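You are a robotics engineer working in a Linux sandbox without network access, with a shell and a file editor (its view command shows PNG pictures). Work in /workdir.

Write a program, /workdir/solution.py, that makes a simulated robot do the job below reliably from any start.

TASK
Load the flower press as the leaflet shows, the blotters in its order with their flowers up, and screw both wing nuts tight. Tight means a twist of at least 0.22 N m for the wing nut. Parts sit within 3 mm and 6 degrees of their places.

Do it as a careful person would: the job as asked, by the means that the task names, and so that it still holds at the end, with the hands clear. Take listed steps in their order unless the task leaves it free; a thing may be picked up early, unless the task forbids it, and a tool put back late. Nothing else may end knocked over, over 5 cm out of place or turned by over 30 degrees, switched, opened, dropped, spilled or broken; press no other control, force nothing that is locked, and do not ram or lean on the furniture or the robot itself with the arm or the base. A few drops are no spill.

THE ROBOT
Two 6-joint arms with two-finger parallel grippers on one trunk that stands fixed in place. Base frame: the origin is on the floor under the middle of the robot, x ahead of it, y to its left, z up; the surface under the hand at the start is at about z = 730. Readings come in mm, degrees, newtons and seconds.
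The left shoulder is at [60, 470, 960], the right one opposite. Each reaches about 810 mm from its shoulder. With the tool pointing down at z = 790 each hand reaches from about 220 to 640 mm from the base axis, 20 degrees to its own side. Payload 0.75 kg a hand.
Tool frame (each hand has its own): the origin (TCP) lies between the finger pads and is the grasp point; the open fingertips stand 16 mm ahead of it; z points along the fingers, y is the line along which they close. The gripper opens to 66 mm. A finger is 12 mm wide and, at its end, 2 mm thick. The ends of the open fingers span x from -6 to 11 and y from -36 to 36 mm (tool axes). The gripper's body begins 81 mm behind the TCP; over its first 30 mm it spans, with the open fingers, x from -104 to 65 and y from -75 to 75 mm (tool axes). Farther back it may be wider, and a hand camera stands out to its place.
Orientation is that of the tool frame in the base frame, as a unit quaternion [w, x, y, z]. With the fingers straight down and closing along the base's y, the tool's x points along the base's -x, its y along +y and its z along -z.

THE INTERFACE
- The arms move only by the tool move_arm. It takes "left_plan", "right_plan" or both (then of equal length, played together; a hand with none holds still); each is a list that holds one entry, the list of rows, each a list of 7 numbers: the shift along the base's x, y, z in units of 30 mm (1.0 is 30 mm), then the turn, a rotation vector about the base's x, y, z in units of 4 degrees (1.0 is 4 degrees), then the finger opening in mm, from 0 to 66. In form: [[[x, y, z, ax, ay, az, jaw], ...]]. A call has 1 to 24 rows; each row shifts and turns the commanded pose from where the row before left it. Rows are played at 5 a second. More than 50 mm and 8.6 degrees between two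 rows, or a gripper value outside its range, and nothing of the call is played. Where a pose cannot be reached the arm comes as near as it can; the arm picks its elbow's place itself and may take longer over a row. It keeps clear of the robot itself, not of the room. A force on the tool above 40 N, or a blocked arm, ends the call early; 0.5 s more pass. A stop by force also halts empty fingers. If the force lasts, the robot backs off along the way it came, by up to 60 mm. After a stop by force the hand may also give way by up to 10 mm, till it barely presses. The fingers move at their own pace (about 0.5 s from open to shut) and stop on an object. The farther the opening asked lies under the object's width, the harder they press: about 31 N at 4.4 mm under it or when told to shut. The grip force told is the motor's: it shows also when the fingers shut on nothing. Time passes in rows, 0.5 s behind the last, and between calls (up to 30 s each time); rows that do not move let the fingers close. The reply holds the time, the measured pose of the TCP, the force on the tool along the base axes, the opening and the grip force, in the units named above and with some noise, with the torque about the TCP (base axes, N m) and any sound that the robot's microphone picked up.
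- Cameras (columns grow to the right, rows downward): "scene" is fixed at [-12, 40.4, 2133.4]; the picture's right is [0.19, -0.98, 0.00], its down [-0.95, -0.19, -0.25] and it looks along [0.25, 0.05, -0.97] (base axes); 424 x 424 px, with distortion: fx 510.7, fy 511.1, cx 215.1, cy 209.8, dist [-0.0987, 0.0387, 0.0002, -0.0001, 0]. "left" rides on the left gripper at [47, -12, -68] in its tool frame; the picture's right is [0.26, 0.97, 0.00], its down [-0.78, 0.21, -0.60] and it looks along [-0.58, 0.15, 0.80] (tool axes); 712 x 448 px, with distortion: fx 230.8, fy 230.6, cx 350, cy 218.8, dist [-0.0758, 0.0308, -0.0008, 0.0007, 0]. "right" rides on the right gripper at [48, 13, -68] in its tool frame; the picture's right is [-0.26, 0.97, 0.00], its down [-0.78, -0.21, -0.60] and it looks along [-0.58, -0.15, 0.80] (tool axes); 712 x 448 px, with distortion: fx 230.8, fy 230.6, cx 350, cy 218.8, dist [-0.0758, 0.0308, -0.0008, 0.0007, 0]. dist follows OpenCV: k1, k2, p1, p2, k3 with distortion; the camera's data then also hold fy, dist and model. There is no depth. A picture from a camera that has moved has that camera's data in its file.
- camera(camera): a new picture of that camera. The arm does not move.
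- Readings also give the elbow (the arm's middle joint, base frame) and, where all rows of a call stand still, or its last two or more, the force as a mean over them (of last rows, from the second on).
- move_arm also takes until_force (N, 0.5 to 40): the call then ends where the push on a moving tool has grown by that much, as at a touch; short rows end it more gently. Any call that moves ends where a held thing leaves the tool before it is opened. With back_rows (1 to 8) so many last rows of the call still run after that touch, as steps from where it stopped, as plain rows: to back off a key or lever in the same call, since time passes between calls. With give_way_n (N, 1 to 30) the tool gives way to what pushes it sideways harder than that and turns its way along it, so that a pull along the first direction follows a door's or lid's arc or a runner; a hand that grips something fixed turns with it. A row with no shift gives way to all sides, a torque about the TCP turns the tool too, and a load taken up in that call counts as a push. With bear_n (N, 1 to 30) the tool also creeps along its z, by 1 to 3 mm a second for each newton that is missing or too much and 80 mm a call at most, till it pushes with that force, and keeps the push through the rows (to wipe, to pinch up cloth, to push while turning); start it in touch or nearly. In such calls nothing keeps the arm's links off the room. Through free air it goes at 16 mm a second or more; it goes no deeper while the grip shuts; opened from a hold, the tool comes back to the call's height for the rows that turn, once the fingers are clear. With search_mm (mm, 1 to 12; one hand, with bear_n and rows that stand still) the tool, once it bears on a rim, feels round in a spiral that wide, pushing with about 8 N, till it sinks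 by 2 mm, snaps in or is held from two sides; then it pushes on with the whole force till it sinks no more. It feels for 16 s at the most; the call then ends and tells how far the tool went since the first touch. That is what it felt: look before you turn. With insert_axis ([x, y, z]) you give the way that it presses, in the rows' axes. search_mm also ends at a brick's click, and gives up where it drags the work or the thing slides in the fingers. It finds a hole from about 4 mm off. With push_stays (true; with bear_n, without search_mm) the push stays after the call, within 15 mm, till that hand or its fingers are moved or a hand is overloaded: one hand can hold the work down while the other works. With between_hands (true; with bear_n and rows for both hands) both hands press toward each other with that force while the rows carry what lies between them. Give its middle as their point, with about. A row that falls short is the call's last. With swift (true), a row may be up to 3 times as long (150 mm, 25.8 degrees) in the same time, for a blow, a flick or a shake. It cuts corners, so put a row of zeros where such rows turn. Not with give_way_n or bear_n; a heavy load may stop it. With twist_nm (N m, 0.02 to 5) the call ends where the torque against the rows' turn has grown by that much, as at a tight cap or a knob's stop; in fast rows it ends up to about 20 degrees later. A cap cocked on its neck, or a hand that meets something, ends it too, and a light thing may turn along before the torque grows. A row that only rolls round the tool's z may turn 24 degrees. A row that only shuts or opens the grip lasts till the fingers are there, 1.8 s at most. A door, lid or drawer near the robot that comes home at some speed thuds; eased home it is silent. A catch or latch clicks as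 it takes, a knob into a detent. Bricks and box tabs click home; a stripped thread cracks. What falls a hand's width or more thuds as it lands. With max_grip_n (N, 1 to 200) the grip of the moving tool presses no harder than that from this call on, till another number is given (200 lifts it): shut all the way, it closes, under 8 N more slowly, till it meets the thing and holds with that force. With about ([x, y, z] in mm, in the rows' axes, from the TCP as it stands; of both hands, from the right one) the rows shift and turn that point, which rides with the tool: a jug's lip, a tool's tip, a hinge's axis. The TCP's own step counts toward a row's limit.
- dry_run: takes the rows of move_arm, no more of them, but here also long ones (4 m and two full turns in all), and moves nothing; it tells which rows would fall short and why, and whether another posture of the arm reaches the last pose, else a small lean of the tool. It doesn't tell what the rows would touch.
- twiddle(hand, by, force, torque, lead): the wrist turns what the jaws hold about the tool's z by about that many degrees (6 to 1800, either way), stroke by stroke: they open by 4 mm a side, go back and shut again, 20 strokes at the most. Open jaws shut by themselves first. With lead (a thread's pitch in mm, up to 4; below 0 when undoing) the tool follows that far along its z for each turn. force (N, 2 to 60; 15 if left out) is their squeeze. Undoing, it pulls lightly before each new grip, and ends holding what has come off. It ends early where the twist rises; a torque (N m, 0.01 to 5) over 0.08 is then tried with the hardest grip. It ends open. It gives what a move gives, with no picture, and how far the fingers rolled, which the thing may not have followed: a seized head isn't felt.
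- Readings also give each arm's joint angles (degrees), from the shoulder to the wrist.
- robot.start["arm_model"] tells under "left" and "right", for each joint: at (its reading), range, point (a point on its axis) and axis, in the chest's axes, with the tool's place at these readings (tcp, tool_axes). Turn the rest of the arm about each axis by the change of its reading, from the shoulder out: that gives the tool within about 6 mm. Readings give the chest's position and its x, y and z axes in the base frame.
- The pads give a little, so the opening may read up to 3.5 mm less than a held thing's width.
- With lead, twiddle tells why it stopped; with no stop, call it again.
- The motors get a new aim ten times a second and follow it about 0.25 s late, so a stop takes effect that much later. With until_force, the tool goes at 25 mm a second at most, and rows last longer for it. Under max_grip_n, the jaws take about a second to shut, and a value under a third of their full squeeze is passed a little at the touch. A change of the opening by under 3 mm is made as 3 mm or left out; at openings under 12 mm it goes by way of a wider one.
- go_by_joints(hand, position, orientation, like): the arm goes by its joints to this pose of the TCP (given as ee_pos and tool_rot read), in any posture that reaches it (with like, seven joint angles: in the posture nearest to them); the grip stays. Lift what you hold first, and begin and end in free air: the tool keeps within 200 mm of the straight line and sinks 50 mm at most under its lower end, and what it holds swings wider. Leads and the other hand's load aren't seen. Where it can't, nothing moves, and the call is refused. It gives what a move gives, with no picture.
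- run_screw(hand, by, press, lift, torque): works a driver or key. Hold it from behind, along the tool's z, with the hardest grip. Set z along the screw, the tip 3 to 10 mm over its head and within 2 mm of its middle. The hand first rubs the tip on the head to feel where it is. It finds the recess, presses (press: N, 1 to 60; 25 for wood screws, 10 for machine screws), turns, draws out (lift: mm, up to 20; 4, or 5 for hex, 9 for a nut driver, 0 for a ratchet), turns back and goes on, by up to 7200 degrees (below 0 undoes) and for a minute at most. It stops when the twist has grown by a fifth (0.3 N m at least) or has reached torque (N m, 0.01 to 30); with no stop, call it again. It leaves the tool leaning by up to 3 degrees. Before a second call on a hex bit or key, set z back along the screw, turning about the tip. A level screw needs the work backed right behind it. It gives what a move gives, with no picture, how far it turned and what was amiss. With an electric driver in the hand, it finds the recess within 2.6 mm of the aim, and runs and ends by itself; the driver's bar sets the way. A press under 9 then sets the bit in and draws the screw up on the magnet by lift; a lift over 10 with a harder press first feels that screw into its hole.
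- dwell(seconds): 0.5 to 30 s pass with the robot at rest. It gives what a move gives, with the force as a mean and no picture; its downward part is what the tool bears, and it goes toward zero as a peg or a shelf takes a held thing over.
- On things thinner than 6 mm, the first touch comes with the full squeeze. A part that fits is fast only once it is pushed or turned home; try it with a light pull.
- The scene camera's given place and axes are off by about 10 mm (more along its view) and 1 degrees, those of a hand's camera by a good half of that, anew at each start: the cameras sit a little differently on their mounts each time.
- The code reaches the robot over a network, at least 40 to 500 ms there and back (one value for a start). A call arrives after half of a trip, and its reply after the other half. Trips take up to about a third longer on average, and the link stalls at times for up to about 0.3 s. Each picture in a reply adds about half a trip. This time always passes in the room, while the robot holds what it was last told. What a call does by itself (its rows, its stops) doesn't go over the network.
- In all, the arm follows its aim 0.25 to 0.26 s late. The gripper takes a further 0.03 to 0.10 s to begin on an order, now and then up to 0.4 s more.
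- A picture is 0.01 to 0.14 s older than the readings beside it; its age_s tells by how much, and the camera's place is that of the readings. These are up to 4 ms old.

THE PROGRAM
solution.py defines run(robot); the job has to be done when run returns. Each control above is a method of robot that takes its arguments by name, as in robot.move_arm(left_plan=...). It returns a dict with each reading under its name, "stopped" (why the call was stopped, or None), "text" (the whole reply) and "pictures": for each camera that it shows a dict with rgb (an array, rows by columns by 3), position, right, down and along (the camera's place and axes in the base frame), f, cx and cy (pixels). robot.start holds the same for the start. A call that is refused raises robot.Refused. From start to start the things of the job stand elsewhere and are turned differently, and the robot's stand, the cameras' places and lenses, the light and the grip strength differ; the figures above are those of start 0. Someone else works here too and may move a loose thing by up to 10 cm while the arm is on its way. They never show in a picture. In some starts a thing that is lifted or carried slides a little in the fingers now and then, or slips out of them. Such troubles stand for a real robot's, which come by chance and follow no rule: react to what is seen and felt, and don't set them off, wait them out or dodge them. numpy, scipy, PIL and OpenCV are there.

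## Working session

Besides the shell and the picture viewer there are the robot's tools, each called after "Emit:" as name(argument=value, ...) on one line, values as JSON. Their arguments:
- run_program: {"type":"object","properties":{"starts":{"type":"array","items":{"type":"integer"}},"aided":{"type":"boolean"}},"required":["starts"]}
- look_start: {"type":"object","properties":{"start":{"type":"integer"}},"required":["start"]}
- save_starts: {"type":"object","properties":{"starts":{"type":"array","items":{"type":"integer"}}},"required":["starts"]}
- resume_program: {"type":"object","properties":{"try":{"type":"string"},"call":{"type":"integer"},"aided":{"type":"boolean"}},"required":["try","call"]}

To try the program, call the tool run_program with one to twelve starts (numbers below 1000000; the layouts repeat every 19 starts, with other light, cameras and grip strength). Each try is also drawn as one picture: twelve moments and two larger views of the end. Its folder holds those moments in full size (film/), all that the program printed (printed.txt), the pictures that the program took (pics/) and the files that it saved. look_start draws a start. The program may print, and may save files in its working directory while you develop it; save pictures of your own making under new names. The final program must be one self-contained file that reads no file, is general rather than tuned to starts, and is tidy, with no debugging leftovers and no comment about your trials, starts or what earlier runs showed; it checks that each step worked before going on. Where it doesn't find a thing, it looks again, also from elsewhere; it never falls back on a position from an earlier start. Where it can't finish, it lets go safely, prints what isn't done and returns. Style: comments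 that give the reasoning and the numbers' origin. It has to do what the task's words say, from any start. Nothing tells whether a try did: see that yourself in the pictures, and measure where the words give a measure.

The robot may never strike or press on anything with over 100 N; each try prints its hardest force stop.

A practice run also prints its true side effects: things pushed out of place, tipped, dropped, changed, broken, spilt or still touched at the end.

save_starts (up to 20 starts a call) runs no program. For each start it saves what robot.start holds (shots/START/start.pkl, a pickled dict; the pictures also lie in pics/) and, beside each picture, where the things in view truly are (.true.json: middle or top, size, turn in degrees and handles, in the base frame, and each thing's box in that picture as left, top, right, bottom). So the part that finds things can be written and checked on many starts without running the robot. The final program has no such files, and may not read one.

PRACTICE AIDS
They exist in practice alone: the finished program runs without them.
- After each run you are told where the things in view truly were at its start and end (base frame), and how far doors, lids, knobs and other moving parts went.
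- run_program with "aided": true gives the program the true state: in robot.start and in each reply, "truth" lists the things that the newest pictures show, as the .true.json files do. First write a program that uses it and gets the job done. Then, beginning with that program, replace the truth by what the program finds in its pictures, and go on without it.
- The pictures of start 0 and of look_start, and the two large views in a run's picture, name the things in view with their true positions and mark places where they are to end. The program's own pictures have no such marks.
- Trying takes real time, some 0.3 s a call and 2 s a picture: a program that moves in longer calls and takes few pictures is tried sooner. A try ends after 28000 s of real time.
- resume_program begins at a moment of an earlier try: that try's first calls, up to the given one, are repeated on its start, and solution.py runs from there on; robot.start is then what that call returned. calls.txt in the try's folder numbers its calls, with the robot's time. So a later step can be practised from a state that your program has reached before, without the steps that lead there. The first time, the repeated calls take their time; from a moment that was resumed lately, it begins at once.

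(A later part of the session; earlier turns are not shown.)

```bash
cd /workdir && cat build.sh && wc -l src/*.py && cat src/10_geom.py src/20_vision.py
```

```text
#!/bin/bash
# build.sh [dev files...] : solution.py = src + (harness + dev files)
cd /workdir
if [ $# -eq 0 ]; then cat src/*.py > solution.py; else cat src/*.py dev/harness.py "$@" > solution.py; fi
python3 -m py_compile solution.py && wc -l solution.py
  103 src/10_geom.py
  307 src/20_vision.py
   95 src/25_mat.py
   59 src/30_chain.py
   97 src/35_calib.py
  315 src/40_arm.py
   30 src/45_room.py
  195 src/50_parts.py
   93 src/52_overview.py
   49 src/55_leaflet.py
   68 src/60_bench.py
 1411 total
import cv2
import numpy as np

HANDS = ("left", "right")
EX, EY, EZ = np.eye(3)
DOWN = np.diag([-1.0, 1.0, -1.0])  # fingers straight down, closing along the base's y


# ---------------------------------------------------------------- geometry (mm and degrees)

def rot(vec):
    """Rotation matrix of a rotation vector."""
    return cv2.Rodrigues(np.radians(np.asarray(vec, float)))[0]


def rotvec(R):
    """Rotation vector of a matrix; OpenCV rounds tiny turns to zero, so those go by the sine."""
    sine = np.array([R[2, 1] - R[1, 2], R[0, 2] - R[2, 0], R[1, 0] - R[0, 1]]) / 2
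    if np.trace(R[:3, :3]) > 2.9999:
        return np.degrees(sine)
    return np.degrees(cv2.Rodrigues(np.ascontiguousarray(R[:3, :3]))[0].ravel())


def pose(R=np.eye(3), p=(0, 0, 0)):
    T = np.eye(4)
    T[:3, :3], T[:3, 3] = R, p
    return T


def inv(T):
    return pose(T[:3, :3].T, -T[:3, :3].T @ T[:3, 3])


def apply(T, points):
    return np.asarray(points, float) @ T[:3, :3].T + T[:3, 3]


def moved(T, step):
    """T shifted by step[:3] and turned about its own origin by step[3:], in the outer axes."""
    return pose(rot(step[3:]) @ T[:3, :3], T[:3, 3] + step[:3])


def shifted(T, shift):
    return pose(T[:3, :3], T[:3, 3] + shift)


def gap(T, origin):
    """The step that takes origin to T: moved(origin, gap(T, origin)) is T."""
    return np.r_[T[:3, 3] - origin[:3, 3], rotvec(T[:3, :3] @ origin[:3, :3].T)]


def unit(v):
    return v / (np.linalg.norm(v, axis=-1, keepdims=True) + 1e-12)


def norm(v):
    return float(np.linalg.norm(v))


def wrap(angle, period=360.0):
    return (angle + period / 2) % period - period / 2


def heading(v):
    return float(np.degrees(np.arctan2(v[1], v[0])))


def angle_between(a, b):
    return float(np.degrees(np.arccos(np.clip(unit(a) @ unit(b), -1, 1))))


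def nearest_rotation(M):
    u, _, vt = np.linalg.svd(np.asarray(M, float))
    return u @ vt


def from_quaternion(q):
    w, v = q[0], np.array(q[1:], float)
    return rot(unit(v) * 2 * np.degrees(np.arctan2(norm(v), w)))


def to_quaternion(R):
    half = np.radians(rotvec(R)) / 2
    return [float(np.cos(norm(half))), *map(float, unit(half) * np.sin(norm(half)))]


def spread(shift, turn):
    """Covariance of a pose from the deviations of its shift and its turn."""
    return np.diag(np.r_[np.broadcast_to(shift, 3), np.broadcast_to(turn, 3)].astype(float) ** 2)


def lever(arm):
    """How a step of a pose shows as a step of a point that rides on it, arm away."""
    x, y, z = np.radians(arm)
    A = np.eye(6)
    A[:3, 3:] = [[0, z, -y], [-z, 0, x], [y, -x, 0]]
    return A


def both_axes(R):
    return np.kron(np.eye(2), R[:3, :3])


# ---------------------------------------------------------------- pictures and edge fitting

def balanced(rgb):
    """The picture without its colour cast: scaled so that the mat has red 0.65 and blue 0.73 of its green."""
    c = rgb[::4, ::4].reshape(-1, 3)
    mat = c[(c[:, 1] > 1.25 * c[:, 0] + 3) & (c[:, 1] > 1.1 * c[:, 2])]
    if len(mat) < 500:
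        return rgb
    return rgb * np.float32([0.65, 1, 0.73] / np.median(mat / mat[:, 1:2], 0))


def greenness(c):
    """About 0.25 on the mat in any light, 0.05 or less on everything that lies on it."""
    return (c[..., 1] - np.maximum(c[..., 0], c[..., 2])) / (c[..., 1] + 10)


def is_green(c):
    return greenness(c) > 0.15


def is_solid(c):
    return (greenness(c) < 0.10) & (c.max(-1) > 60)


def is_dark(c):
    return (c.max(-1) < 105) & (np.ptp(c, axis=-1) < 0.3 * c.max(-1) + 4)


def blueness(c):
    """Blue over green: under 0.45 for brass, 0.5 to 0.7 for wood, 0.73 for the mat and over 0.78 for steel."""
    return c[..., 2] / (c[..., 1] + 1)


def is_brass(c):
    return (blueness(c) < 0.45) & (c[..., 0] > c[..., 1])


def is_glint(c):
    """Brass that mirrors a lamp: as bright in green as in red, which sunlit wood is not."""
    return (c[..., 1] > 190) & (abs(c[..., 0] - c[..., 1]) < 0.15 * c[..., 1]) & (blueness(c) < 0.9)


# For each kind of edge: whether the colours just inside and just outside of it fit.
EDGE_TESTS = {
    "solid": lambda a, b: is_solid(a) & is_green(b),
    "mat": lambda a, b: is_green(a) & is_solid(b),
    "finger": lambda a, b: is_dark(a) & (b.max(-1) > a.max(-1) + 25),
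    "any": lambda a, b: is_solid(a),
    "steel": lambda a, b: ~is_green(a) & (blueness(a) > 0.72) & (is_green(b) | (blueness(b) < blueness(a) - 0.08)),
    "brass": lambda a, b: np.where(is_glint(a), a[..., 1] > b[..., 1] + 35,
                                   (blueness(a) < 0.55) & (blueness(b) > blueness(a) + 0.12)),
}


FIXED = spread(1e-3, 1e-3)  # the covariance of a pose that a fit is to leave alone


class View:
    """A picture, with the pose T of its camera and that pose's covariance."""

    def __init__(self, picture):
        self.rgb = balanced(np.asarray(picture["rgb"], np.float32))
        self.smooth = cv2.GaussianBlur(self.rgb, (0, 0), 0.7)
        axes = np.c_[picture["right"], picture["down"], picture["along"]]
        self.T = pose(nearest_rotation(axes), picture["position"])
        self.cov = spread(10, 4)
        self.focal = np.array([picture["f"], picture.get("fy", picture["f"])])
        self.centre = np.array([picture["cx"], picture["cy"]])
        self.dist = np.array(picture.get("dist", np.zeros(5)), float)
        self.size = np.array(self.rgb.shape[1::-1])
        self.screens = []  # what blocks the view: (its body or None, inward normals of its cone of sight, its top)

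    @property
    def eye(self):
        return self.T[:3, 3]

    def add_screen(self, corners, owner=None):
        """Note a convex thing, given by its corners, as hiding what lies behind it."""
        rays = unit((corners - self.eye) @ self.T[:3, :3])
        normals = np.array([unit(np.cross(a, b)) for a in rays for b in rays if a @ b < 1 - 1e-9])
        self.screens.append((owner, normals[(normals @ rays.T).min(1) > -1e-9], corners[:, 2].max()))

    def shows(self, points, owner=None):
        """Which points lie in the picture and at least a degree clear of what blocks the view."""
        free = self.inside(self.project(points), 3)
        rays = unit((points - self.eye) @ self.T[:3, :3])
        for body, normals, top in self.screens:
            if body is None or body is not owner:
                free &= ((rays @ normals.T).min(-1) < -0.017) | (points[..., 2] > top - 1)
        return free

    def project(self, points, T=None):
        """Pixels of points; those behind the camera land far outside the picture."""
        T = self.T if T is None else T
        local = (points - T[:3, 3]) @ T[:3, :3]
        xy = local[..., :2] / np.maximum(local[..., 2:], 1e-3)
        xy = np.where(local[..., 2:] > 1, np.clip(xy, -5, 5), 5)
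        x, y = xy[..., 0], xy[..., 1]
        k1, k2, p1, p2, k3 = self.dist
        r2 = x * x + y * y
        radial = 1 + r2 * (k1 + r2 * (k2 + r2 * k3))
        u = x * radial + 2 * p1 * x * y + p2 * (r2 + 2 * x * x)
        v = y * radial + 2 * p2 * x * y + p1 * (r2 + 2 * y * y)
        return np.stack([u, v], -1) * self.focal + self.centre

    def ground(self, pixel, height):
        """The point at a height that a pixel shows."""
        K = np.array([[self.focal[0], 0, self.centre[0]], [0, self.focal[1], self.centre[1]], [0, 0, 1]])
        ray = self.T[:3, :3] @ np.r_[cv2.undistortPoints(np.array([[pixel]], float), K, self.dist)[0, 0], 1]
        return self.eye + ray * (height - self.eye[2]) / ray[2]

    def inside(self, pixels, margin=2):
        return ((pixels >= margin) & (pixels <= self.size - 1 - margin)).all(-1)

    def sample(self, pixels, image=None):
        """Interpolated values at an array of pixels of any shape."""
        image = self.smooth if image is None else image
        flat = np.asarray(pixels, np.float32).reshape(-1, 2)
        rows = np.zeros((len(flat) // 1024 + 1, 1024, 2), np.float32)  # remap wants a map under 32k a side
        rows.reshape(-1, 2)[:len(flat)] = np.clip(flat, -10, 5000)
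        values = cv2.remap(image, rows, None, cv2.INTER_LINEAR, borderMode=cv2.BORDER_REPLICATE)
        return values.reshape(-1, *image.shape[2:])[:len(flat)].reshape(pixels.shape[:-1] + image.shape[2:])

    def find_edges(self, kind, pixels, normals, reach):
        """Search along each normal for an edge of this kind: (offset in pixels, found)."""
        t = np.arange(-reach - 3, reach + 3.1, 0.5)
        line = pixels[:, None] + normals[:, None] * t[None, :, None]
        if kind == "line":
            # The grid is faint, so average along it; a line is a ridge in the red, on green.
            along = (normals[:, ::-1] * [1, -1])[:, None]
            colours = np.mean([self.sample(line + along * k) for k in (-3, -1.5, 0, 1.5, 3)], 0)
            level = colours[..., 0] + colours[..., 1] + colours[..., 2]
            sides = level[:, 1:-11], level[:, 11:-1]
            strength = level[:, 6:-6] - (sides[0] + sides[1]) / 2
            fits = is_green(colours[:, :-12]) & is_green(colours[:, 12:])
            fits &= level[:, 6:-6] - np.maximum(*sides) > 0.012 * level[:, 6:-6] + 2
        else:
            colours = self.sample(line)
            strength = np.linalg.norm(colours[:, 7:-5] - colours[:, 5:-7], axis=2)
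            fits = EDGE_TESTS[kind](colours[:, :-12], colours[:, 12:]) & (strength > 5)
        t = t[6:-6]
        peak = np.zeros_like(fits)
        peak[:, 1:-1] = (strength[:, 1:-1] >= strength[:, :-2]) & (strength[:, 1:-1] >= strength[:, 2:])
        score = np.where(fits & peak, strength, 0) * np.exp(-0.5 * (t / reach) ** 2)
        best, rows = np.clip(score.argmax(1), 1, len(t) - 2), np.arange(len(pixels))
        before, at, after = (strength[rows, best + k] for k in (-1, 0, 1))
        fraction = np.clip((before - after) / np.minimum(2 * (before - 2 * at + after), -1e-6), -1, 1)
        offset = t[best] + fraction / 2
        return offset, (score[rows, best] > 0) & self.inside(pixels + normals * offset[:, None], 3)


def segment(kind, start, end, outward, step):
    """Samples of a straight edge: (kind, points, tangents, outward directions)."""
    start, end = np.array(start, float), np.array(end, float)
    count = max(2, int(norm(end - start) / step))
    points = start + (np.arange(count)[:, None] + 0.5) / count * (end - start)
    return kind, points, np.tile(unit(end - start), (count, 1)), np.tile(np.array(outward, float), (count, 1))


def box(x, y, z):
    return np.array([[a, b, c] for a in x for b in y for c in z], float)


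def box_corners(half, low, high):
    return box((-half[0], half[0]), (-half[1], half[1]), (low, high))


def ring(count):
    angles = (np.arange(count) + 0.5) * 2 * np.pi / count
    return np.c_[np.cos(angles), np.sin(angles), np.zeros(count)]


def circle(kind, centre, radius, count):
    radial = ring(count)
    return kind, np.array(centre, float) + radius * radial, np.cross(EZ, radial), radial


def box_outline(kind, half, low, high, eye, step):
    """Silhouette of an upright box seen from above: the lower edge of a side that shows, else the upper."""
    edges = []
    for axis in (0, 1):
        for side in (-1, 1):
            outward, along = side * np.eye(3)[axis], np.eye(3)[1 - axis] * (half[1 - axis] - 2)
            middle = outward * half[axis] + EZ * (low if eye[axis] * side > half[axis] else high)
            edges.append(segment(kind, middle - along, middle + along, outward, step))
    return edges


def silhouette(kind, solids, eye, step):
    """The outline of convex solids, each given by its corners, without the parts that overlap."""
    sight = unit(np.vstack(solids).mean(0) - eye)
    across = unit(np.cross(sight, np.eye(3)[abs(sight).argmin()]))
    plane, distance = np.c_[across, np.cross(sight, across)], norm(solids[0][0] - eye)

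    def flat(points):
        return (distance * (points - eye) @ plane / ((points - eye) @ sight)[:, None]).astype(np.float32)

    hulls = [solid[cv2.convexHull(flat(solid), returnPoints=False)[:, 0]] for solid in solids]
    outlines, edges = [flat(hull) for hull in hulls], []
    for k, hull in enumerate(hulls):
        sides = np.roll(hull, -1, 0) - hull
        lengths = np.linalg.norm(np.roll(outlines[k], -1, 0) - outlines[k], axis=1)
        run = np.arange(step / 2, lengths.sum(), step)
        index = np.searchsorted(np.cumsum(lengths), run)
        points = hull[index] + sides[index] * (1 - (np.cumsum(lengths)[index] - run) / lengths[index])[:, None]
        outward = unit(np.cross(sides[index], points - eye))
        outward *= np.sign(((points - solids[k].mean(0)) * outward).sum(1))[:, None]
        bare = [all(cv2.pointPolygonTest(outline, tuple(map(float, spot)), True) < -1
                    for j, outline in enumerate(outlines) if j != k) for spot in flat(points)]
        edges.append((kind, points[bare], unit(sides[index])[bare], outward[bare]))
    return edges


def cylinder(radius, low, high, count=32):
    return np.vstack([radius * ring(count) + z * EZ for z in (low, high)])


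class Body:
    """A rigid thing with a pose T, that pose's covariance, and edges(eye) in its own frame."""

    def __init__(self, T, cov=FIXED):
        self.T, self.cov = T, cov
        self.seen = self.expected = 0  # edge samples that the last fit matched, and had in view

    @property
    def place(self):
        return self.T[:3, 3]

    @property
    def share(self):
        return self.seen / max(self.expected, 1)

    def edges(self, eye):
        raise NotImplementedError


def match_edges(view, body, reach):
    """Pair the body's edge samples with edges in the picture: (points, pixels, normals), samples in view."""
    edges = body.edges(apply(inv(body.T), view.eye))
    eye, matches, in_view = inv(body.T) @ view.T, [], 0
    for kind in sorted({edge[0] for edge in edges}):
        points, tangents, outward = (np.vstack([e[k] for e in edges if e[0] == kind]) for k in (1, 2, 3))
        pixels = view.project(points, eye)
        normals = unit(view.project(points + 0.1 * tangents, eye) - pixels)[:, ::-1] * [1, -1]
        normals *= np.sign(((view.project(points + 0.1 * outward, eye) - pixels) * normals).sum(1))[:, None]
        keep = view.shows(apply(body.T, points), body)
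        if keep.any():
            points, pixels, normals = points[keep], pixels[keep], normals[keep]
            offset, found = view.find_edges(kind, pixels, normals, reach)
            matches.append((points[found], (pixels + normals * offset[:, None])[found], normals[found]))
            in_view += keep.sum()
    if not matches:
        return (np.zeros((0, 3)), np.zeros((0, 2)), np.zeros((0, 2))), 0
    return tuple(np.vstack([m[k] for m in matches]) for k in range(3)), in_view


def fit(views, bodies, reaches):
    """Adjust the poses of views and bodies to the edges in the pictures, searching ever closer.

    The poses and covariances at the call are the priors. Covariances are left as they are;
    the information matrix of the result is returned, views first.
    """
    items = list(views) + list(bodies)
    priors = [item.T.copy() for item in items]
    prior_weight = np.zeros((6 * len(items),) * 2)
    for k, item in enumerate(items):
        prior_weight[6 * k:6 * k + 6, 6 * k:6 * k + 6] = np.linalg.inv(item.cov)
    for reach in reaches:
        pairs = [(i, len(views) + j, *match_edges(view, body, reach))
                 for i, view in enumerate(views) for j, body in enumerate(bodies)]
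        for _ in range(3):
            H = prior_weight.copy()
            slope = prior_weight @ np.concatenate([gap(item.T, prior) for item, prior in zip(items, priors)])
            for body in bodies:
                body.seen = body.expected = 0
            for i, j, (points, pixels, normals), in_view in pairs:
                view, body = items[i], items[j]
                body.expected += in_view
                if not len(points):
                    continue
                world = apply(body.T, points)
                probes = world + 0.01 * np.r_[np.zeros((1, 3)), np.eye(3)][:, None]
                errors = ((view.project(probes) - pixels) * normals).sum(-1)
                error, gradient = errors[0], (errors[1:] - errors[0]).T / 0.01
                jacobian = np.hstack([-gradient, -np.radians(np.cross(world - view.eye, gradient)),
                                      gradient, np.radians(np.cross(world - body.T[:3, 3], gradient))])
                # Edges are found to 0.2 px, but neighbours err alike: count each as 0.6 px.
                weight = 1 / (1 + (error / max(0.7, reach / 4)) ** 2) ** 2 / max(0.6, reach / 6) ** 2
                index = np.r_[6 * i:6 * i + 6, 6 * j:6 * j + 6]
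                H[np.ix_(index, index)] += jacobian.T @ (weight[:, None] * jacobian)
                slope[index] += jacobian.T @ (weight * error)
                body.seen += int((abs(error) < 1).sum())
            for item, step in zip(items, -np.linalg.solve(H, slope).reshape(-1, 6)):
                item.T = moved(item.T, step)
    return H


def refit(views, body, reaches, cov):
    """Fit a body to pictures whose poses stay as they are."""
    known, body.cov = [view.cov for view in views], cov
    for view in views:
        view.cov = FIXED
    fit(views, [body], reaches)
    for view, view_cov in zip(views, known):
        view.cov = view_cov
```

```bash
cd /workdir && cat src/25_mat.py src/30_chain.py src/35_calib.py
```

```text
# ---------------------------------------------------------------- the mat
# Everything from here on is reckoned in the mat's frame: origin in the middle of its top, x across
# it away from the robot, y along it. Its printed grid tells a hand camera's pose to about 0.3 mm,
# where the arm's own readings are off by several millimetres and degrees.

TABLE_Z = 730.0
MAT_HALF = np.array([170.0, 410.0])
MAT_THICK = 9.0
LOW_THINGS = 10.0  # the sheets lie on blocks this high
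BAR_TOP = 8.0  # and the washers on bars


class MatRim(Body):
    def edges(self, eye):
        return box_outline("mat", MAT_HALF, -MAT_THICK, 0, eye, 10)


class MatGrid(Body):
    """Lines every 50 mm; across the mat only every other one, and the last, prints clearly."""

    def edges(self, eye):
        return ([segment("line", [x, -400, 0], [x, 400, 0], EX, 8) for x in range(-150, 151, 50)]
                + [segment("line", [-150, y, 0], [150, y, 0], EY, 8) for y in (-400, *range(-350, 351, 100), 400)])


RIM, GRID = MatRim(np.eye(4)), MatGrid(np.eye(4))


def floor_at(points, margin=0):
    """The height of the mat, taken larger by a margin, or beside it of the table."""
    return np.where((abs(points[..., :2]) < MAT_HALF + margin).all(-1), 0, -MAT_THICK)


def level_grid(half, step, height):
    """Points of a level grid about the origin: rows along x, columns along y."""
    x, y = (np.arange(-h, h + step / 2, step) for h in half)
    return np.stack(np.broadcast_arrays(x[:, None], y[None, :], float(height)), -1)


def find_mat(view):
    """The mat's pose in the base frame from the fixed camera: the greenest rectangle of its size."""
    step, best = 5, (0.0, None)
    for yaw in range(-30, 31, 2):
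        frame = pose(rot(EZ * yaw), [450, 0, TABLE_Z + MAT_THICK])
        points = apply(frame, level_grid((500, 800), step, 0))
        pixels = view.project(points)
        colours = view.sample(pixels)
        # The dark arms may hide a part of it, so they count neither way.
        votes = (is_green(colours) - 0.3 * (is_solid(colours) & ~is_dark(colours))) * view.inside(pixels)
        score = cv2.blur(votes, tuple(int(2 * h / step) for h in MAT_HALF[::-1]), borderType=cv2.BORDER_CONSTANT)
        if score.max() > best[0]:
            best = score.max(), pose(frame[:3, :3], points[np.unravel_index(score.argmax(), score.shape)])
    return best[1]


def aim_at_rim(view, span):
    """Turn a view, by up to span degrees about each axis, to where green ends along the mat's rim."""
    edges = RIM.edges(view.eye)
    points, outward = (np.vstack([edge[k] for edge in edges])[::2] for k in (1, 3))
    probes = np.stack([points - 9 * outward, points + 12 * outward])
    votes = is_green(view.smooth).astype(np.float32) - (is_solid(view.smooth) & ~is_dark(view.smooth))
    votes = cv2.GaussianBlur(votes, (0, 0), 2.5)

    def score(T):
        pixels = view.project(probes, T)
        within, beyond = view.sample(pixels, votes) * view.inside(pixels)
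        return (np.maximum(within, 0) * np.maximum(-beyond, 0)).sum()

    angles = np.arange(-span, span + 0.1, 1.5)
    view.T = max((moved(view.T, np.array([0, 0, 0, a, b, c])) for a in angles for b in angles for c in angles),
                 key=score)


def lock_on_mat(view):
    """Fit a view to the mat. Returns the information that the picture adds, or None if it doesn't fit."""
    prior, prior_weight = view.T, np.linalg.inv(view.cov)
    variances = np.diag(view.cov)
    doubt = np.sqrt(variances[3:].max() + np.degrees(1 / view.eye[2]) ** 2 * variances[:2].max())  # degrees
    if doubt > 0.8:  # too unsure to tell one grid line from the next (they are 6 to 20 degrees apart)
        aim_at_rim(view, min(3 * doubt, 10.5))
        fit([view], [RIM], (14, 10, 6, 4))
    information = fit([view], [GRID, RIM], (7, 4, 2.5))[:6, :6]
    surprise = gap(view.T, prior)
    needed = 15
    if doubt > 0.8:  # a false lock finds only a fifth of the grid that lies bare
        samples = np.vstack([edge[1] for edge in GRID.edges(view.eye)])
        needed = max(needed, 0.4 * is_green(view.sample(view.project(samples[view.shows(samples)]))).sum())
    view.dbg=(GRID.seen,needed,round(surprise @ prior_weight @ surprise),surprise,'%.2f'%doubt) #DEV
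    if GRID.seen < needed or surprise @ prior_weight @ surprise > 150:
        view.T = prior
        return None
    view.cov = np.linalg.inv(information)
    return information - prior_weight


# ---------------------------------------------------------------- one arm's geometry

def turn_between(axis, u, v):
    """The turn about axis that takes u towards v."""
    return float(np.degrees(np.arctan2(axis @ np.cross(u, v), u @ v - (axis @ u) * (axis @ v))))


class Chain:
    """Kinematics from arm_model: base turn, shoulder, elbow and a wrist whose three axes meet."""

    def __init__(self, start, hand):
        model = start["arm_model"][hand]
        self.used = [k for k, axis in enumerate(model["axis"]) if norm(axis) > 0.5]
        chest = pose(nearest_rotation(np.transpose(start["chest axes"])), start["chest position"])
        self.home = np.array(model["at"], float)[self.used]
        self.limits = np.array(model["range"], float)[self.used]
        self.points = apply(chest, np.array(model["point"])[self.used])
        self.axes = unit(np.array(model["axis"])[self.used] @ chest[:3, :3].T)
        self.tool = chest @ pose(nearest_rotation(np.transpose(model["tool_axes"])), model["tcp"])
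        self.shoulder, elbow, wrist = self.points[[1, 2, 4]]
        self.upper, self.fore = elbow - self.shoulder, wrist - elbow
        self.wrist_in_tool = apply(inv(self.tool), wrist)

    def forward(self, q):
        """The tool's pose, and its step for a degree of each joint."""
        T, axes, points = np.eye(4), [], []
        for axis, point, angle in zip(self.axes, self.points, q - self.home):
            axes.append(T[:3, :3] @ axis)
            points.append(apply(T, point))
            R = rot(axis * angle)
            T = T @ pose(R, point - R @ point)
        T = T @ self.tool
        return T, np.vstack([np.radians(np.cross(axes, T[:3, 3] - np.array(points))).T, np.transpose(axes)])

    def stretch(self, T):
        """How far the wrist is from the shoulder."""
        return norm(apply(T, self.wrist_in_tool) - self.shoulder)

    def inverse(self, T):
        """Joint angles for a pose, elbow up and wrist bent down; beyond reach the arm is straight."""
        a, wrist = self.axes, apply(T, self.wrist_in_tool) - self.shoulder
        upper, fore = norm(self.upper), norm(self.fore)
        bend = np.degrees(np.arccos(np.clip((wrist @ wrist - upper ** 2 - fore ** 2) / (2 * upper * fore), -1, 1)))
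        bend_now = turn_between(a[2], self.upper, self.fore)
        d2 = np.sign(bend_now) * bend - bend_now
        d0 = turn_between(a[0], self.upper + self.fore, wrist)
        d1 = turn_between(a[1], self.upper + rot(a[2] * d2) @ self.fore, rot(-a[0] * d0) @ wrist)
        rest = (rot(a[0] * d0) @ rot(a[1] * d1) @ rot(a[2] * d2)).T @ T[:3, :3] @ self.tool[:3, :3].T
        pitch_now = turn_between(a[4], a[3], a[5])
        d4 = np.sign(pitch_now) * angle_between(a[3], rest @ a[5]) - pitch_now
        d3 = turn_between(a[3], rot(a[4] * d4) @ a[5], rest @ a[5])
        d5 = turn_between(a[5], a[4], (rot(a[3] * d3) @ rot(a[4] * d4)).T @ rest @ a[4])
        q = wrap(self.home + [d0, d1, d2, d3, d4, d5])
        if bend > 5:  # the model's figures are rounded, so its axes meet only to 0.1 mm
            reached, jacobian = self.forward(q)
            q = q + np.linalg.solve(jacobian.T @ jacobian + 1e-3 * np.eye(6), jacobian.T @ gap(T, reached))
        return q


# ---------------------------------------------------------------- where a hand truly is

# The fingers as their camera sees them, in the tool's frame (measured in its pictures): the end is
# a 9.7 mm edge, and from there the finger widens and thickens towards the gripper's body.
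TIP_Z = 15.0
TIP_X = (-1.7, 7.9)
TIP_THICK = 1.95


def finger_outline(side, opening, length):
    """A finger's silhouette as four corners: back along the inner face, the end's two, back along the outside."""
    inner = np.array([TIP_X[0], side * opening / 2, TIP_Z])
    outer = np.array([TIP_X[1], side * (opening / 2 + TIP_THICK), TIP_Z])
    return np.array([inner + length * np.array([-0.352, side * 0.099, -1]), inner, outer,
                     outer + length * np.array([0.205, side * 0.446, -1])])


class Fingers(Body):
    """The two fingers; their frame is the tool's."""

    def __init__(self, opening, cov):
        super().__init__(np.eye(4), cov)
        self.opening = opening

    def edges(self, eye):
        edges = []
        for side in (-1, 1):
            near, far = finger_outline(side, self.opening, 3), finger_outline(side, self.opening, 32)
            end = far[1] + np.outer([0.25, 0.75], EX) * (TIP_X[1] - TIP_X[0])
            edges += [segment("finger", near[0], far[0], -side * EY, 1.5),
                      segment("finger", near[3], far[3], [0.5, side * 0.5, 0.3], 1.5),
                      segment("finger", end[0], end[1], -side * EY, 0.8)]
        return edges


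MOUNT_DOUBT = spread(6, 0.6)  # how differently a hand camera sits on its mount
UNMODELLED = spread(0.35, 0.1)  # what a calibration leaves over: bending, and the readings' rounding


def measure_mount(pictures, opening, nominal):
    """The camera's pose in the tool's frame, and its covariance, from where the fingers show."""
    views = [View(picture) for picture in pictures]
    for view in views:
        view.T, view.cov = nominal, FIXED
    to_tool, to_camera = lever(-nominal[:3, 3]), lever(nominal[:3, 3])
    fingers = Fingers(opening, to_tool @ MOUNT_DOUBT @ to_tool.T)
    cov = len(views) * np.linalg.inv(fit(views, [fingers], (30, 20, 14, 10, 6, 4, 3))[-6:, -6:])
    cov = cov + spread(0.3, 0.3)  # the outline above is no more exact than that
    return inv(fingers.T) @ nominal, to_camera @ cov @ to_camera.T


class Calibration:
    """The true pose of a hand as  base @ forward(readings + offsets),  and of its camera as  tool @ mount.

    The 18 unknowns are fitted to all pictures that locked on the mat; the mount also to the fingers.
    """

    def __init__(self, chain, base, mount, mount_cov):
        self.chain = chain
        self.offsets, self.base, self.mount = np.zeros(6), base, mount
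        self.first = base, mount
        self.prior_weight = np.zeros((18, 18))
        self.prior_weight[:6, :6] = np.diag(1 / np.array([2, 2, 2, 4, 3, 3]) ** 2)  # "2 to 6 degrees" in all
        # The fixed camera is off by 10 mm and a degree, which makes some 25 mm on the table.
        self.prior_weight[6:12, 6:12] = np.linalg.inv(spread([30, 30, 6], [0.5, 0.5, 2]))
        self.prior_weight[12:, 12:] = np.linalg.inv(mount_cov)
        self.cov = np.linalg.inv(self.prior_weight)
        self.sightings = []

    def camera(self, q):
        """The camera's pose at these readings, and its step for a step of each unknown."""
        tool, jacobian = self.chain.forward(q + self.offsets)
        tool = self.base @ tool
        T = tool @ self.mount
        return T, np.hstack([lever(T[:3, 3] - tool[:3, 3]) @ both_axes(self.base) @ jacobian,
                             lever(T[:3, 3] - self.base[:3, 3]), both_axes(tool)])

    def add(self, sightings):
        """Take in what pictures gave, (readings, camera pose, information), and fit again."""
        for q, T, information in sightings:
            self.sightings.append((q, T, information @ np.linalg.inv(np.eye(6) + UNMODELLED @ information)))
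        for _ in range(4 if len(self.sightings) < 6 else 1):
            H = self.prior_weight.copy()
            slope = H @ np.r_[self.offsets, gap(self.base, self.first[0]), gap(self.mount, self.first[1])]
            for readings, seen, weight in self.sightings[:10] + self.sightings[10:][-70:]:
                predicted, jacobian = self.camera(readings)
                error = gap(predicted, seen)
                if len(self.sightings) >= 6:  # enough of them to outvote a bad one
                    weight = weight / (1 + error @ weight @ error / 20)
                H += jacobian.T @ weight @ jacobian
                slope += jacobian.T @ weight @ error
            step = -np.linalg.solve(H, slope)
            self.offsets = self.offsets + step[:6]
            self.base, self.mount = moved(self.base, step[6:12]), moved(self.mount, step[12:])
        self.cov = np.linalg.inv(H)
```

```bash
cd /workdir && cat src/40_arm.py src/45_room.py
```

```text
# ---------------------------------------------------------------- moving an arm

OPEN = 66.0
MAX_STRETCH = 588.0  # of 606 mm from shoulder to wrist; a straighter elbow is too soft and too jumpy
GIVE = 0.25  # degrees by which the shoulder and the elbow yield to a newton metre
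SCATTER = np.array([0.07, 0.13, 0.2, 0.12, 0.16, 0.12])  # degrees by which each joint's landing varies


class Trouble(Exception):
    """A step didn't go as planned."""


class Friction:
    """How far each joint trails its aim: by its sag, and by its play in the direction it last moved.

    Both differ from arm to arm, so a small Kalman filter for each joint learns them on the way.
    """

    def __init__(self, chain):
        self.chain = chain
        self.state = np.tile([0.0, 1.0], (6, 1))  # sag in degrees, play as a multiple of the usual
        self.cov = np.tile(np.diag([0.6, 0.3]) ** 2, (6, 1, 1))

    def usual_play(self, q):
        """Degrees; the shoulder's friction grows with its load."""
        wrist = apply(self.chain.forward(q)[0], self.chain.wrist_in_tool) - self.chain.shoulder
        return np.array([0.15, 0.0019 * norm(wrist[:2]), 0.3, 0.17, 0.22, 0.22])

    def lag(self, q, travel):
        """The lag after this much travel one way. An idle joint's aim stays amid its play, where it sticks."""
        return self.state[:, 0] + self.state[:, 1] * self.usual_play(q) * np.clip(travel / (0.5 * SCATTER), -1, 1)

    def learn(self, before, q, aim, travel):
        """Take in where a move ended; travel is how far each joint was to go since it last reversed."""
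        play, distance = self.usual_play(q), norm((q - before)[:5])
        for j in range(6):
            self.cov[j, 0, 0] += 0.06 ** 2 + min(0.03 * distance, 0.4) ** 2  # sag changes with the posture
            slack = aim[j] - q[j] - self.state[j, 0]
            way = travel[j] if abs(travel[j]) > 0.5 else q[j] - before[j]
            if abs(way) < 0.06:  # it stuck, which is news only if it was pulled beyond its play
                if abs(slack) < self.state[j, 1] * play[j]:
                    continue
                way = slack
            row = np.array([1, np.sign(way) * play[j]])
            surprise = aim[j] - q[j] - row @ self.state[j]
            self.cov[j, 0, 0] += max(0, abs(surprise) - 2.5 * SCATTER[j]) ** 2
            gain = self.cov[j] @ row / (row @ self.cov[j] @ row + SCATTER[j] ** 2)
            self.state[j] += gain * surprise
            self.state[j, 1] = np.clip(self.state[j, 1], 0.4, 1.8)
            self.cov[j] -= np.outer(gain, row @ self.cov[j])


class Arm:
    """One arm, moved in the mat's frame; its aim leads each joint by what friction will hold back."""

    def __init__(self, robot, hand, base):
        start = robot.start
        self.robot, self.hand = robot, hand
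        self.side = 1 if hand == "left" else -1
        self.chain = Chain(start, hand)
        self.nominal_mount = inv(self.chain.tool) @ View(start["pictures"][hand]).T
        self.mount_samples = []
        self.calibration = Calibration(self.chain, base, self.nominal_mount, MOUNT_DOUBT)
        self.base = base  # the calibration's, corrected to agree with the newest picture
        self.command = pose(DOWN, start[f"{hand}_ee_pos"])
        self.friction = Friction(self.chain)
        self.jaw, self.squeeze = OPEN, None
        self.held = None
        self.adrift = True  # whether the robot's commanded pose may differ from self.command
        self.read(start)

    # ---- where it is

    def read(self, reply):
        """Joint angles come in tenths of a degree; the tool's position tells them more finely."""
        q = np.array(reply[f"{self.hand}_joint angles"], float)[self.chain.used]
        T, jacobian = self.chain.forward(q)
        J = jacobian[:3]
        self.q = q + J.T @ np.linalg.solve(J @ J.T + 4 * np.eye(3), reply[f"{self.hand}_ee_pos"] - T[:3, 3])
        self.opening = float(reply[f"{self.hand}_opening"])
        self.reply = reply

    def tool_at(self, q):
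        return self.base @ self.chain.forward(q + self.calibration.offsets)[0]

    @property
    def tool(self):
        return self.tool_at(self.q)

    @property
    def jacobian(self):
        return both_axes(self.base) @ self.chain.forward(self.q + self.calibration.offsets)[1]

    @property
    def shoulder(self):
        return apply(self.base, self.chain.shoulder)

    def joints_for(self, T):
        return self.chain.inverse(inv(self.base) @ T) - self.calibration.offsets

    def reaches(self, T, stretch=MAX_STRETCH):
        """Whether a pose lies well within the arm's range, with the wrist bent clear of its singularity."""
        q = self.joints_for(T)
        low, high = self.chain.limits.T
        return bool(self.chain.stretch(inv(self.base) @ T) < stretch and q[4] > 15
                    and (q > low + 6).all() and (q < high - 6).all())

    def clears(self, *poses):
        """Whether the robot, which keeps clear of its own body, would let the tool go through these poses."""
        ends = [self.joints_for(T) for T in poses]
        rows, last = [], self.command
        for q in [*np.linspace(self.q, ends[0], 13)[1:], *ends[1:]]:
            target = self.chain.forward(q)[0]
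            step, last = gap(target, last), target
            rows.append([*map(float, step[:3] / 30), *map(float, step[3:] / 4), self.jaw])
        self.dry = self.robot.dry_run(**{f"{self.hand}_plan": [rows]}) #DEV
        return "short" not in self.dry["text"]

    # ---- moving

    def send(self, rows, **options):
        """Play rows. Returns why they ended early, or None."""
        for k in range(0, len(rows), 24):
            plan = [[float(value) for value in row] for row in rows[k:k + 24]]
            reply = self.robot.move_arm(**{f"{self.hand}_plan": [plan]}, **options)
            self.read(reply)
            self.jaw = plan[-1][6]
            why = reply["stopped"] or ("out of reach" if "out of reach" in reply["text"] else None)
            if why:  # the robot then starts afresh from where the arm is
                self.command, self.adrift = self.chain.forward(self.q)[0], True
                return why
        return None

    def restate(self):
        """Tell the robot the commanded pose outright: rows are relative, and a stop shifts their origin."""
        like = np.zeros(7)
        like[self.chain.used] = self.q
        self.read(self.robot.go_by_joints(hand=self.hand, position=self.command[:3, 3].tolist(),
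                                          orientation=to_quaternion(self.command[:3, :3]), like=like.tolist()))
        self.adrift = False

    def rows_to(self, aim, jaw):
        """Rows that take the command to these joint angles; one may go 50 mm and 8.6 degrees."""
        target = self.chain.forward(aim)[0]
        step, self.command = gap(target, self.command), target
        pieces = int(max(norm(step[:3]) / 48, norm(step[3:]) / 8.4)) + 1
        return [[*(step[:3] / 30 / pieces), *(step[3:] / 4 / pieces), self.jaw if jaw is None else jaw]] * pieces

    def follow(self, path, jaw=None, free=True):
        """Take the joints along a path, a row for each point; free tells that nothing will hold them up."""
        before = last = self.q
        rows, travel = [], np.zeros(6)
        for q in path:
            travel = np.where(travel * (q - last) >= 0, travel, 0) + q - last
            aim, last = q + self.friction.lag(q, travel), q
            rows += self.rows_to(aim, jaw)
        why = self.send(rows)
        if why:
            raise Trouble(f"the {self.hand} arm was stopped: {why}")
        if free and not self.adrift:
            self.friction.learn(before, self.q, aim, travel)

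    def eased(self, q, end, speed):
        """The shares of the way from q to end that rows reach, easing in and out, at up to speed mm a row."""
        stages = [self.tool_at(q + share * (end - q)) for share in np.linspace(0, 1, 5)]
        steps = [gap(a, b) for a, b in zip(stages, stages[1:])]
        count = int(1.5 * sum(max(norm(step[:3]) / speed, norm(step[3:]) / 8) for step in steps)) + 2
        s = np.arange(1, count + 1) / count
        return s * s * (3 - 2 * s)

    def line(self, q, goal, speed=40):
        """A path that takes the TCP straight to a pose. Turning as the joints would keeps the wrist in its range."""
        here, end = self.tool_at(q)[:3, 3], self.joints_for(goal)
        return [self.joints_for(pose(self.tool_at(q + k * (end - q))[:3, :3], here + k * (goal[:3, 3] - here)))
                for k in self.eased(q, end, speed)]

    def swing(self, q, end, bow):
        """A path that turns the joints evenly, and so never leaves the reach; midway it bows up and in by bow mm."""
        middle = self.tool_at((q + end) / 2)
        inward = unit((self.shoulder - middle[:3, 3]) * [1, 1, 0])
        aside = self.joints_for(shifted(middle, bow * (EZ + 0.6 * inward))) - (q + end) / 2
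        return [q + k * (end - q) + 4 * k * (1 - k) * aside for k in self.eased(q, end, 45)]

    def move(self, *goals, speed=40, jaw=None, free=True):
        """Move straight to each pose in turn."""
        path = [self.q]
        for goal in goals:
            path += self.line(path[-1], goal, speed)
        self.follow(path[1:], jaw, free)

    def settle(self, goal, tolerance, at=None, tries=8, free=True, dipping=False):
        """Correct from the readings till the tool is within a tolerance (mm and degrees, six values).

        The tolerance holds at the point at, which rides with the tool. Every move lands about
        0.5 mm off at random, so a fine tolerance takes a few tries. With dipping, an error
        along the arc of dip() counts as one of height alone. Returns the miss in tolerances.
        """
        scale = lever(np.zeros(3) if at is None else at - goal[:3, 3])
        if dipping:
            arc = scale @ self.jacobian[:, 1]
            scale = scale - np.outer(arc * [1, 1, 0, 1, 1, 1] / arc[2], scale[2])
        scale = scale / np.array(tolerance)[:, None]
        for attempt in range(tries + 1):
            error = scale @ gap(goal, self.tool)
            if norm(error) < 1 or attempt == tries:
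                return norm(error)
            jacobian = scale @ self.jacobian
            turn = np.linalg.solve(jacobian.T @ jacobian + np.eye(6), jacobian.T @ error)
            self.follow([self.q + k * turn for k in ((0.5, 0.85, 1) if norm(turn) > 0.8 else (1,))], free=free)

    def lowered(self, q, depth):
        """These joint angles with the shoulder turned so that the tool is so much lower."""
        return q - np.eye(6)[1] * depth / self.chain.forward(q + self.calibration.offsets)[1][2, 1]

    def above(self, T, height):
        """The pose from which dip(height) leads to T."""
        return self.tool_at(self.lowered(self.joints_for(T), -height))

    def dip(self, depth):
        """Lower the tool by the shoulder alone: friction holds the other joints, so the aim stays true."""
        count = int(abs(depth) / 2) + 2
        self.follow([self.lowered(self.q, depth * (k + 1) / count) for k in range(count)], free=False)

    def bear(self, push):
        """Press straight down with about so many newtons. With none, each joint's aim lies amid its play."""
        down = -self.jacobian[2] * [0, 1, 1, 0, 0, 0]
        aim = self.q + self.friction.lag(self.q, down * (push > 0)) + GIVE * push * np.degrees(down) / 1000
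        self.send(self.rows_to((aim + self.chain.inverse(self.command)) / 2, None) + self.rows_to(aim, None))

    def roll(self, angle, pace, **options):
        """Turn about the tool's own axis, at up to pace degrees a row. Returns why it ended early, or None."""
        count = int(abs(angle) / pace) + 1
        axis, self.command = self.command[:3, 2], self.command @ pose(rot(EZ * angle))
        return self.send([[0, 0, 0, *(axis * angle / count / 4), self.jaw]] * count, **options)

    def grip(self, jaw, squeeze=None):
        """Open or shut the fingers, pressing with no more than squeeze newtons."""
        options = {} if squeeze in (None, self.squeeze) else {"max_grip_n": squeeze}
        self.squeeze = squeeze or self.squeeze
        self.send([[0, 0, 0, 0, 0, 0, jaw]], **options)

    # ---- looking

    def snapshot(self):
        return self.robot.camera(camera=self.hand)["pictures"][self.hand]

    def still_snapshot(self):
        """A picture at rest. It also tells the mount that the robot reckons with: that links a
        picture's pose to joint angles, which the camera's reply doesn't give."""
        self.send([[0, 0, 0, 0, 0, 0, self.jaw]] * 3)
        picture = self.snapshot()
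        self.mount_samples.append(inv(self.chain.forward(self.q)[0]) @ View(picture).T)
        mean = np.mean(self.mount_samples, 0)
        self.nominal_mount = pose(nearest_rotation(mean[:3, :3]), mean[:3, 3])
        return picture

    def locate(self, picture, doubt=UNMODELLED):
        """A picture as a view, locked on the mat if its grid shows; also its joint angles, and what it tells."""
        view, calibration = View(picture), self.calibration
        q = self.chain.inverse(view.T @ inv(self.nominal_mount))
        view.T, jacobian = calibration.camera(q)
        view.cov = jacobian @ calibration.cov @ jacobian.T + doubt
        tool = view.T @ inv(calibration.mount)
        for side in (-1, 1):
            view.add_screen(apply(tool, finger_outline(side, self.opening, 80)))
        if self.held:
            self.held.T = tool @ self.held.in_hand
            view.add_screen(self.held.corners(), self.held)
        return view, q, lock_on_mat(view)

    def look(self, picture=None):
        """A new view; it also corrects the arm's idea of itself."""
        view, q, information = self.locate(picture or self.snapshot())
        view.locked = information is not None
        if view.locked:
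            self.calibration.add([(q, view.T, information)])
        self.base = view.T @ inv(self.chain.forward(q + self.calibration.offsets)[0] @ self.calibration.mount)
        if picture is None:
            self.q = q
        if self.held:
            self.held.T = self.tool @ self.held.in_hand
        return view

    def calibrate(self, pictures, base):
        """Start the calibration from pictures of the mat taken with open, empty fingers.

        The guess for the base may be 70 mm off, and a lock reaches some 40; so guesses round it are tried too.
        """
        mount = measure_mount(pictures, self.opening, self.nominal_mount)
        for shift in [np.zeros(3), *(45 * ring(8))]:
            self.calibration = Calibration(self.chain, shifted(base, shift), *mount)
            if sum(self.look(picture).locked for picture in pictures) >= len(pictures) / 2:
                break
        else:
            raise Trouble(f"the {self.hand} camera doesn't find the mat")
        # The first locks had little to go by: do each again, loosely tied to what all of them gave.
        again = [found for found in (self.locate(picture, spread(1.5, 0.5)) for picture in pictures)
                 if found[2] is not None]
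        self.calibration.sightings = []
        self.calibration.add([(q, view.T, information) for view, q, information in again])
        self.base = self.calibration.base
        return [view for view, _, _ in again]

    def viewpoint(self, target, distance, yaw=0.0):
        """A pose with the target in the clear upper part of the picture, as upright as the reach allows."""
        away = unit((target - self.shoulder) * [1, 1, 0])
        sight = rot(EY * -12) @ EZ  # in the tool's frame; the fingertips hide what lies beyond 30 degrees
        for lean in range(0, 61, 3):
            R = rot(np.cross(away, EZ) * lean) @ rot(EZ * yaw) @ DOWN
            T = pose(R, target - R @ (self.calibration.mount[:3, 3] + distance * sight))
            if self.reaches(T, MAX_STRETCH - 15):
                return T
        return None


# ---------------------------------------------------------------- room for the hand

# The gripper behind its fingers, in the tool's frame, as the other hand's camera shows it.
HAND_BODY = [box((-24, 24), (-77, 77), (-102, -75)),  # the fingers' rail
             box((20, 66), (-28, 28), (-97, -70)),  # the camera
             box((-118, -20), (-25, 25), (-142, -95)),  # the block opposite it
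             box((-42, 42), (-42, 42), (-225, -100))]  # the wrist
HAND_FACES = unit(np.array([EX, EY, EZ, [-1, 0, 0.37], [1, 0, 0.28], [0, 1, 0.45], [0, -1, 0.45]]))
PLATFORM = box((-300, 178), (-700, 700), (600, 835))  # what dry_run keeps the hand out of, in the base frame
LEAFLET_ZONE = box((255, 500), (-700, 700), (-10, 300))  # the leaflet stands a hand's width behind the mat


def hand_solids(opening):
    """Two fingers, then the rest of the gripper, as corners of convex solids."""
    sections = (((-2, 8), 2, 16), ((-21, 22), 25, -35), ((-31, 29), 31, -56), ((-24, 24), 31, -78))
    return [np.vstack([box(x, side * (opening / 2 + np.array([0, thick])), [z]) for x, thick, z in sections])
            for side in (-1, 1)] + HAND_BODY


def clearance(T, opening, obstacles):
    """A lower bound for the gap between the gripper and some boxes, or the low things all over the mat."""
    solids = [apply(T, solid) for solid in hand_solids(opening)]
    faces = HAND_FACES @ T[:3, :3].T
    axes = unit(np.vstack([faces, np.eye(3), np.cross(faces[:, None], np.eye(3)).reshape(-1, 3)]))
    others = np.array(obstacles) @ axes.T
    gaps = [np.maximum(own.min(0) - others.max(1), others.min(1) - own.max(0)).max(1).min()
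            for own in (solid @ axes.T for solid in solids)]
    return min(*gaps, *(solid[:, 2].min() - LOW_THINGS for solid in solids[2:]))
```

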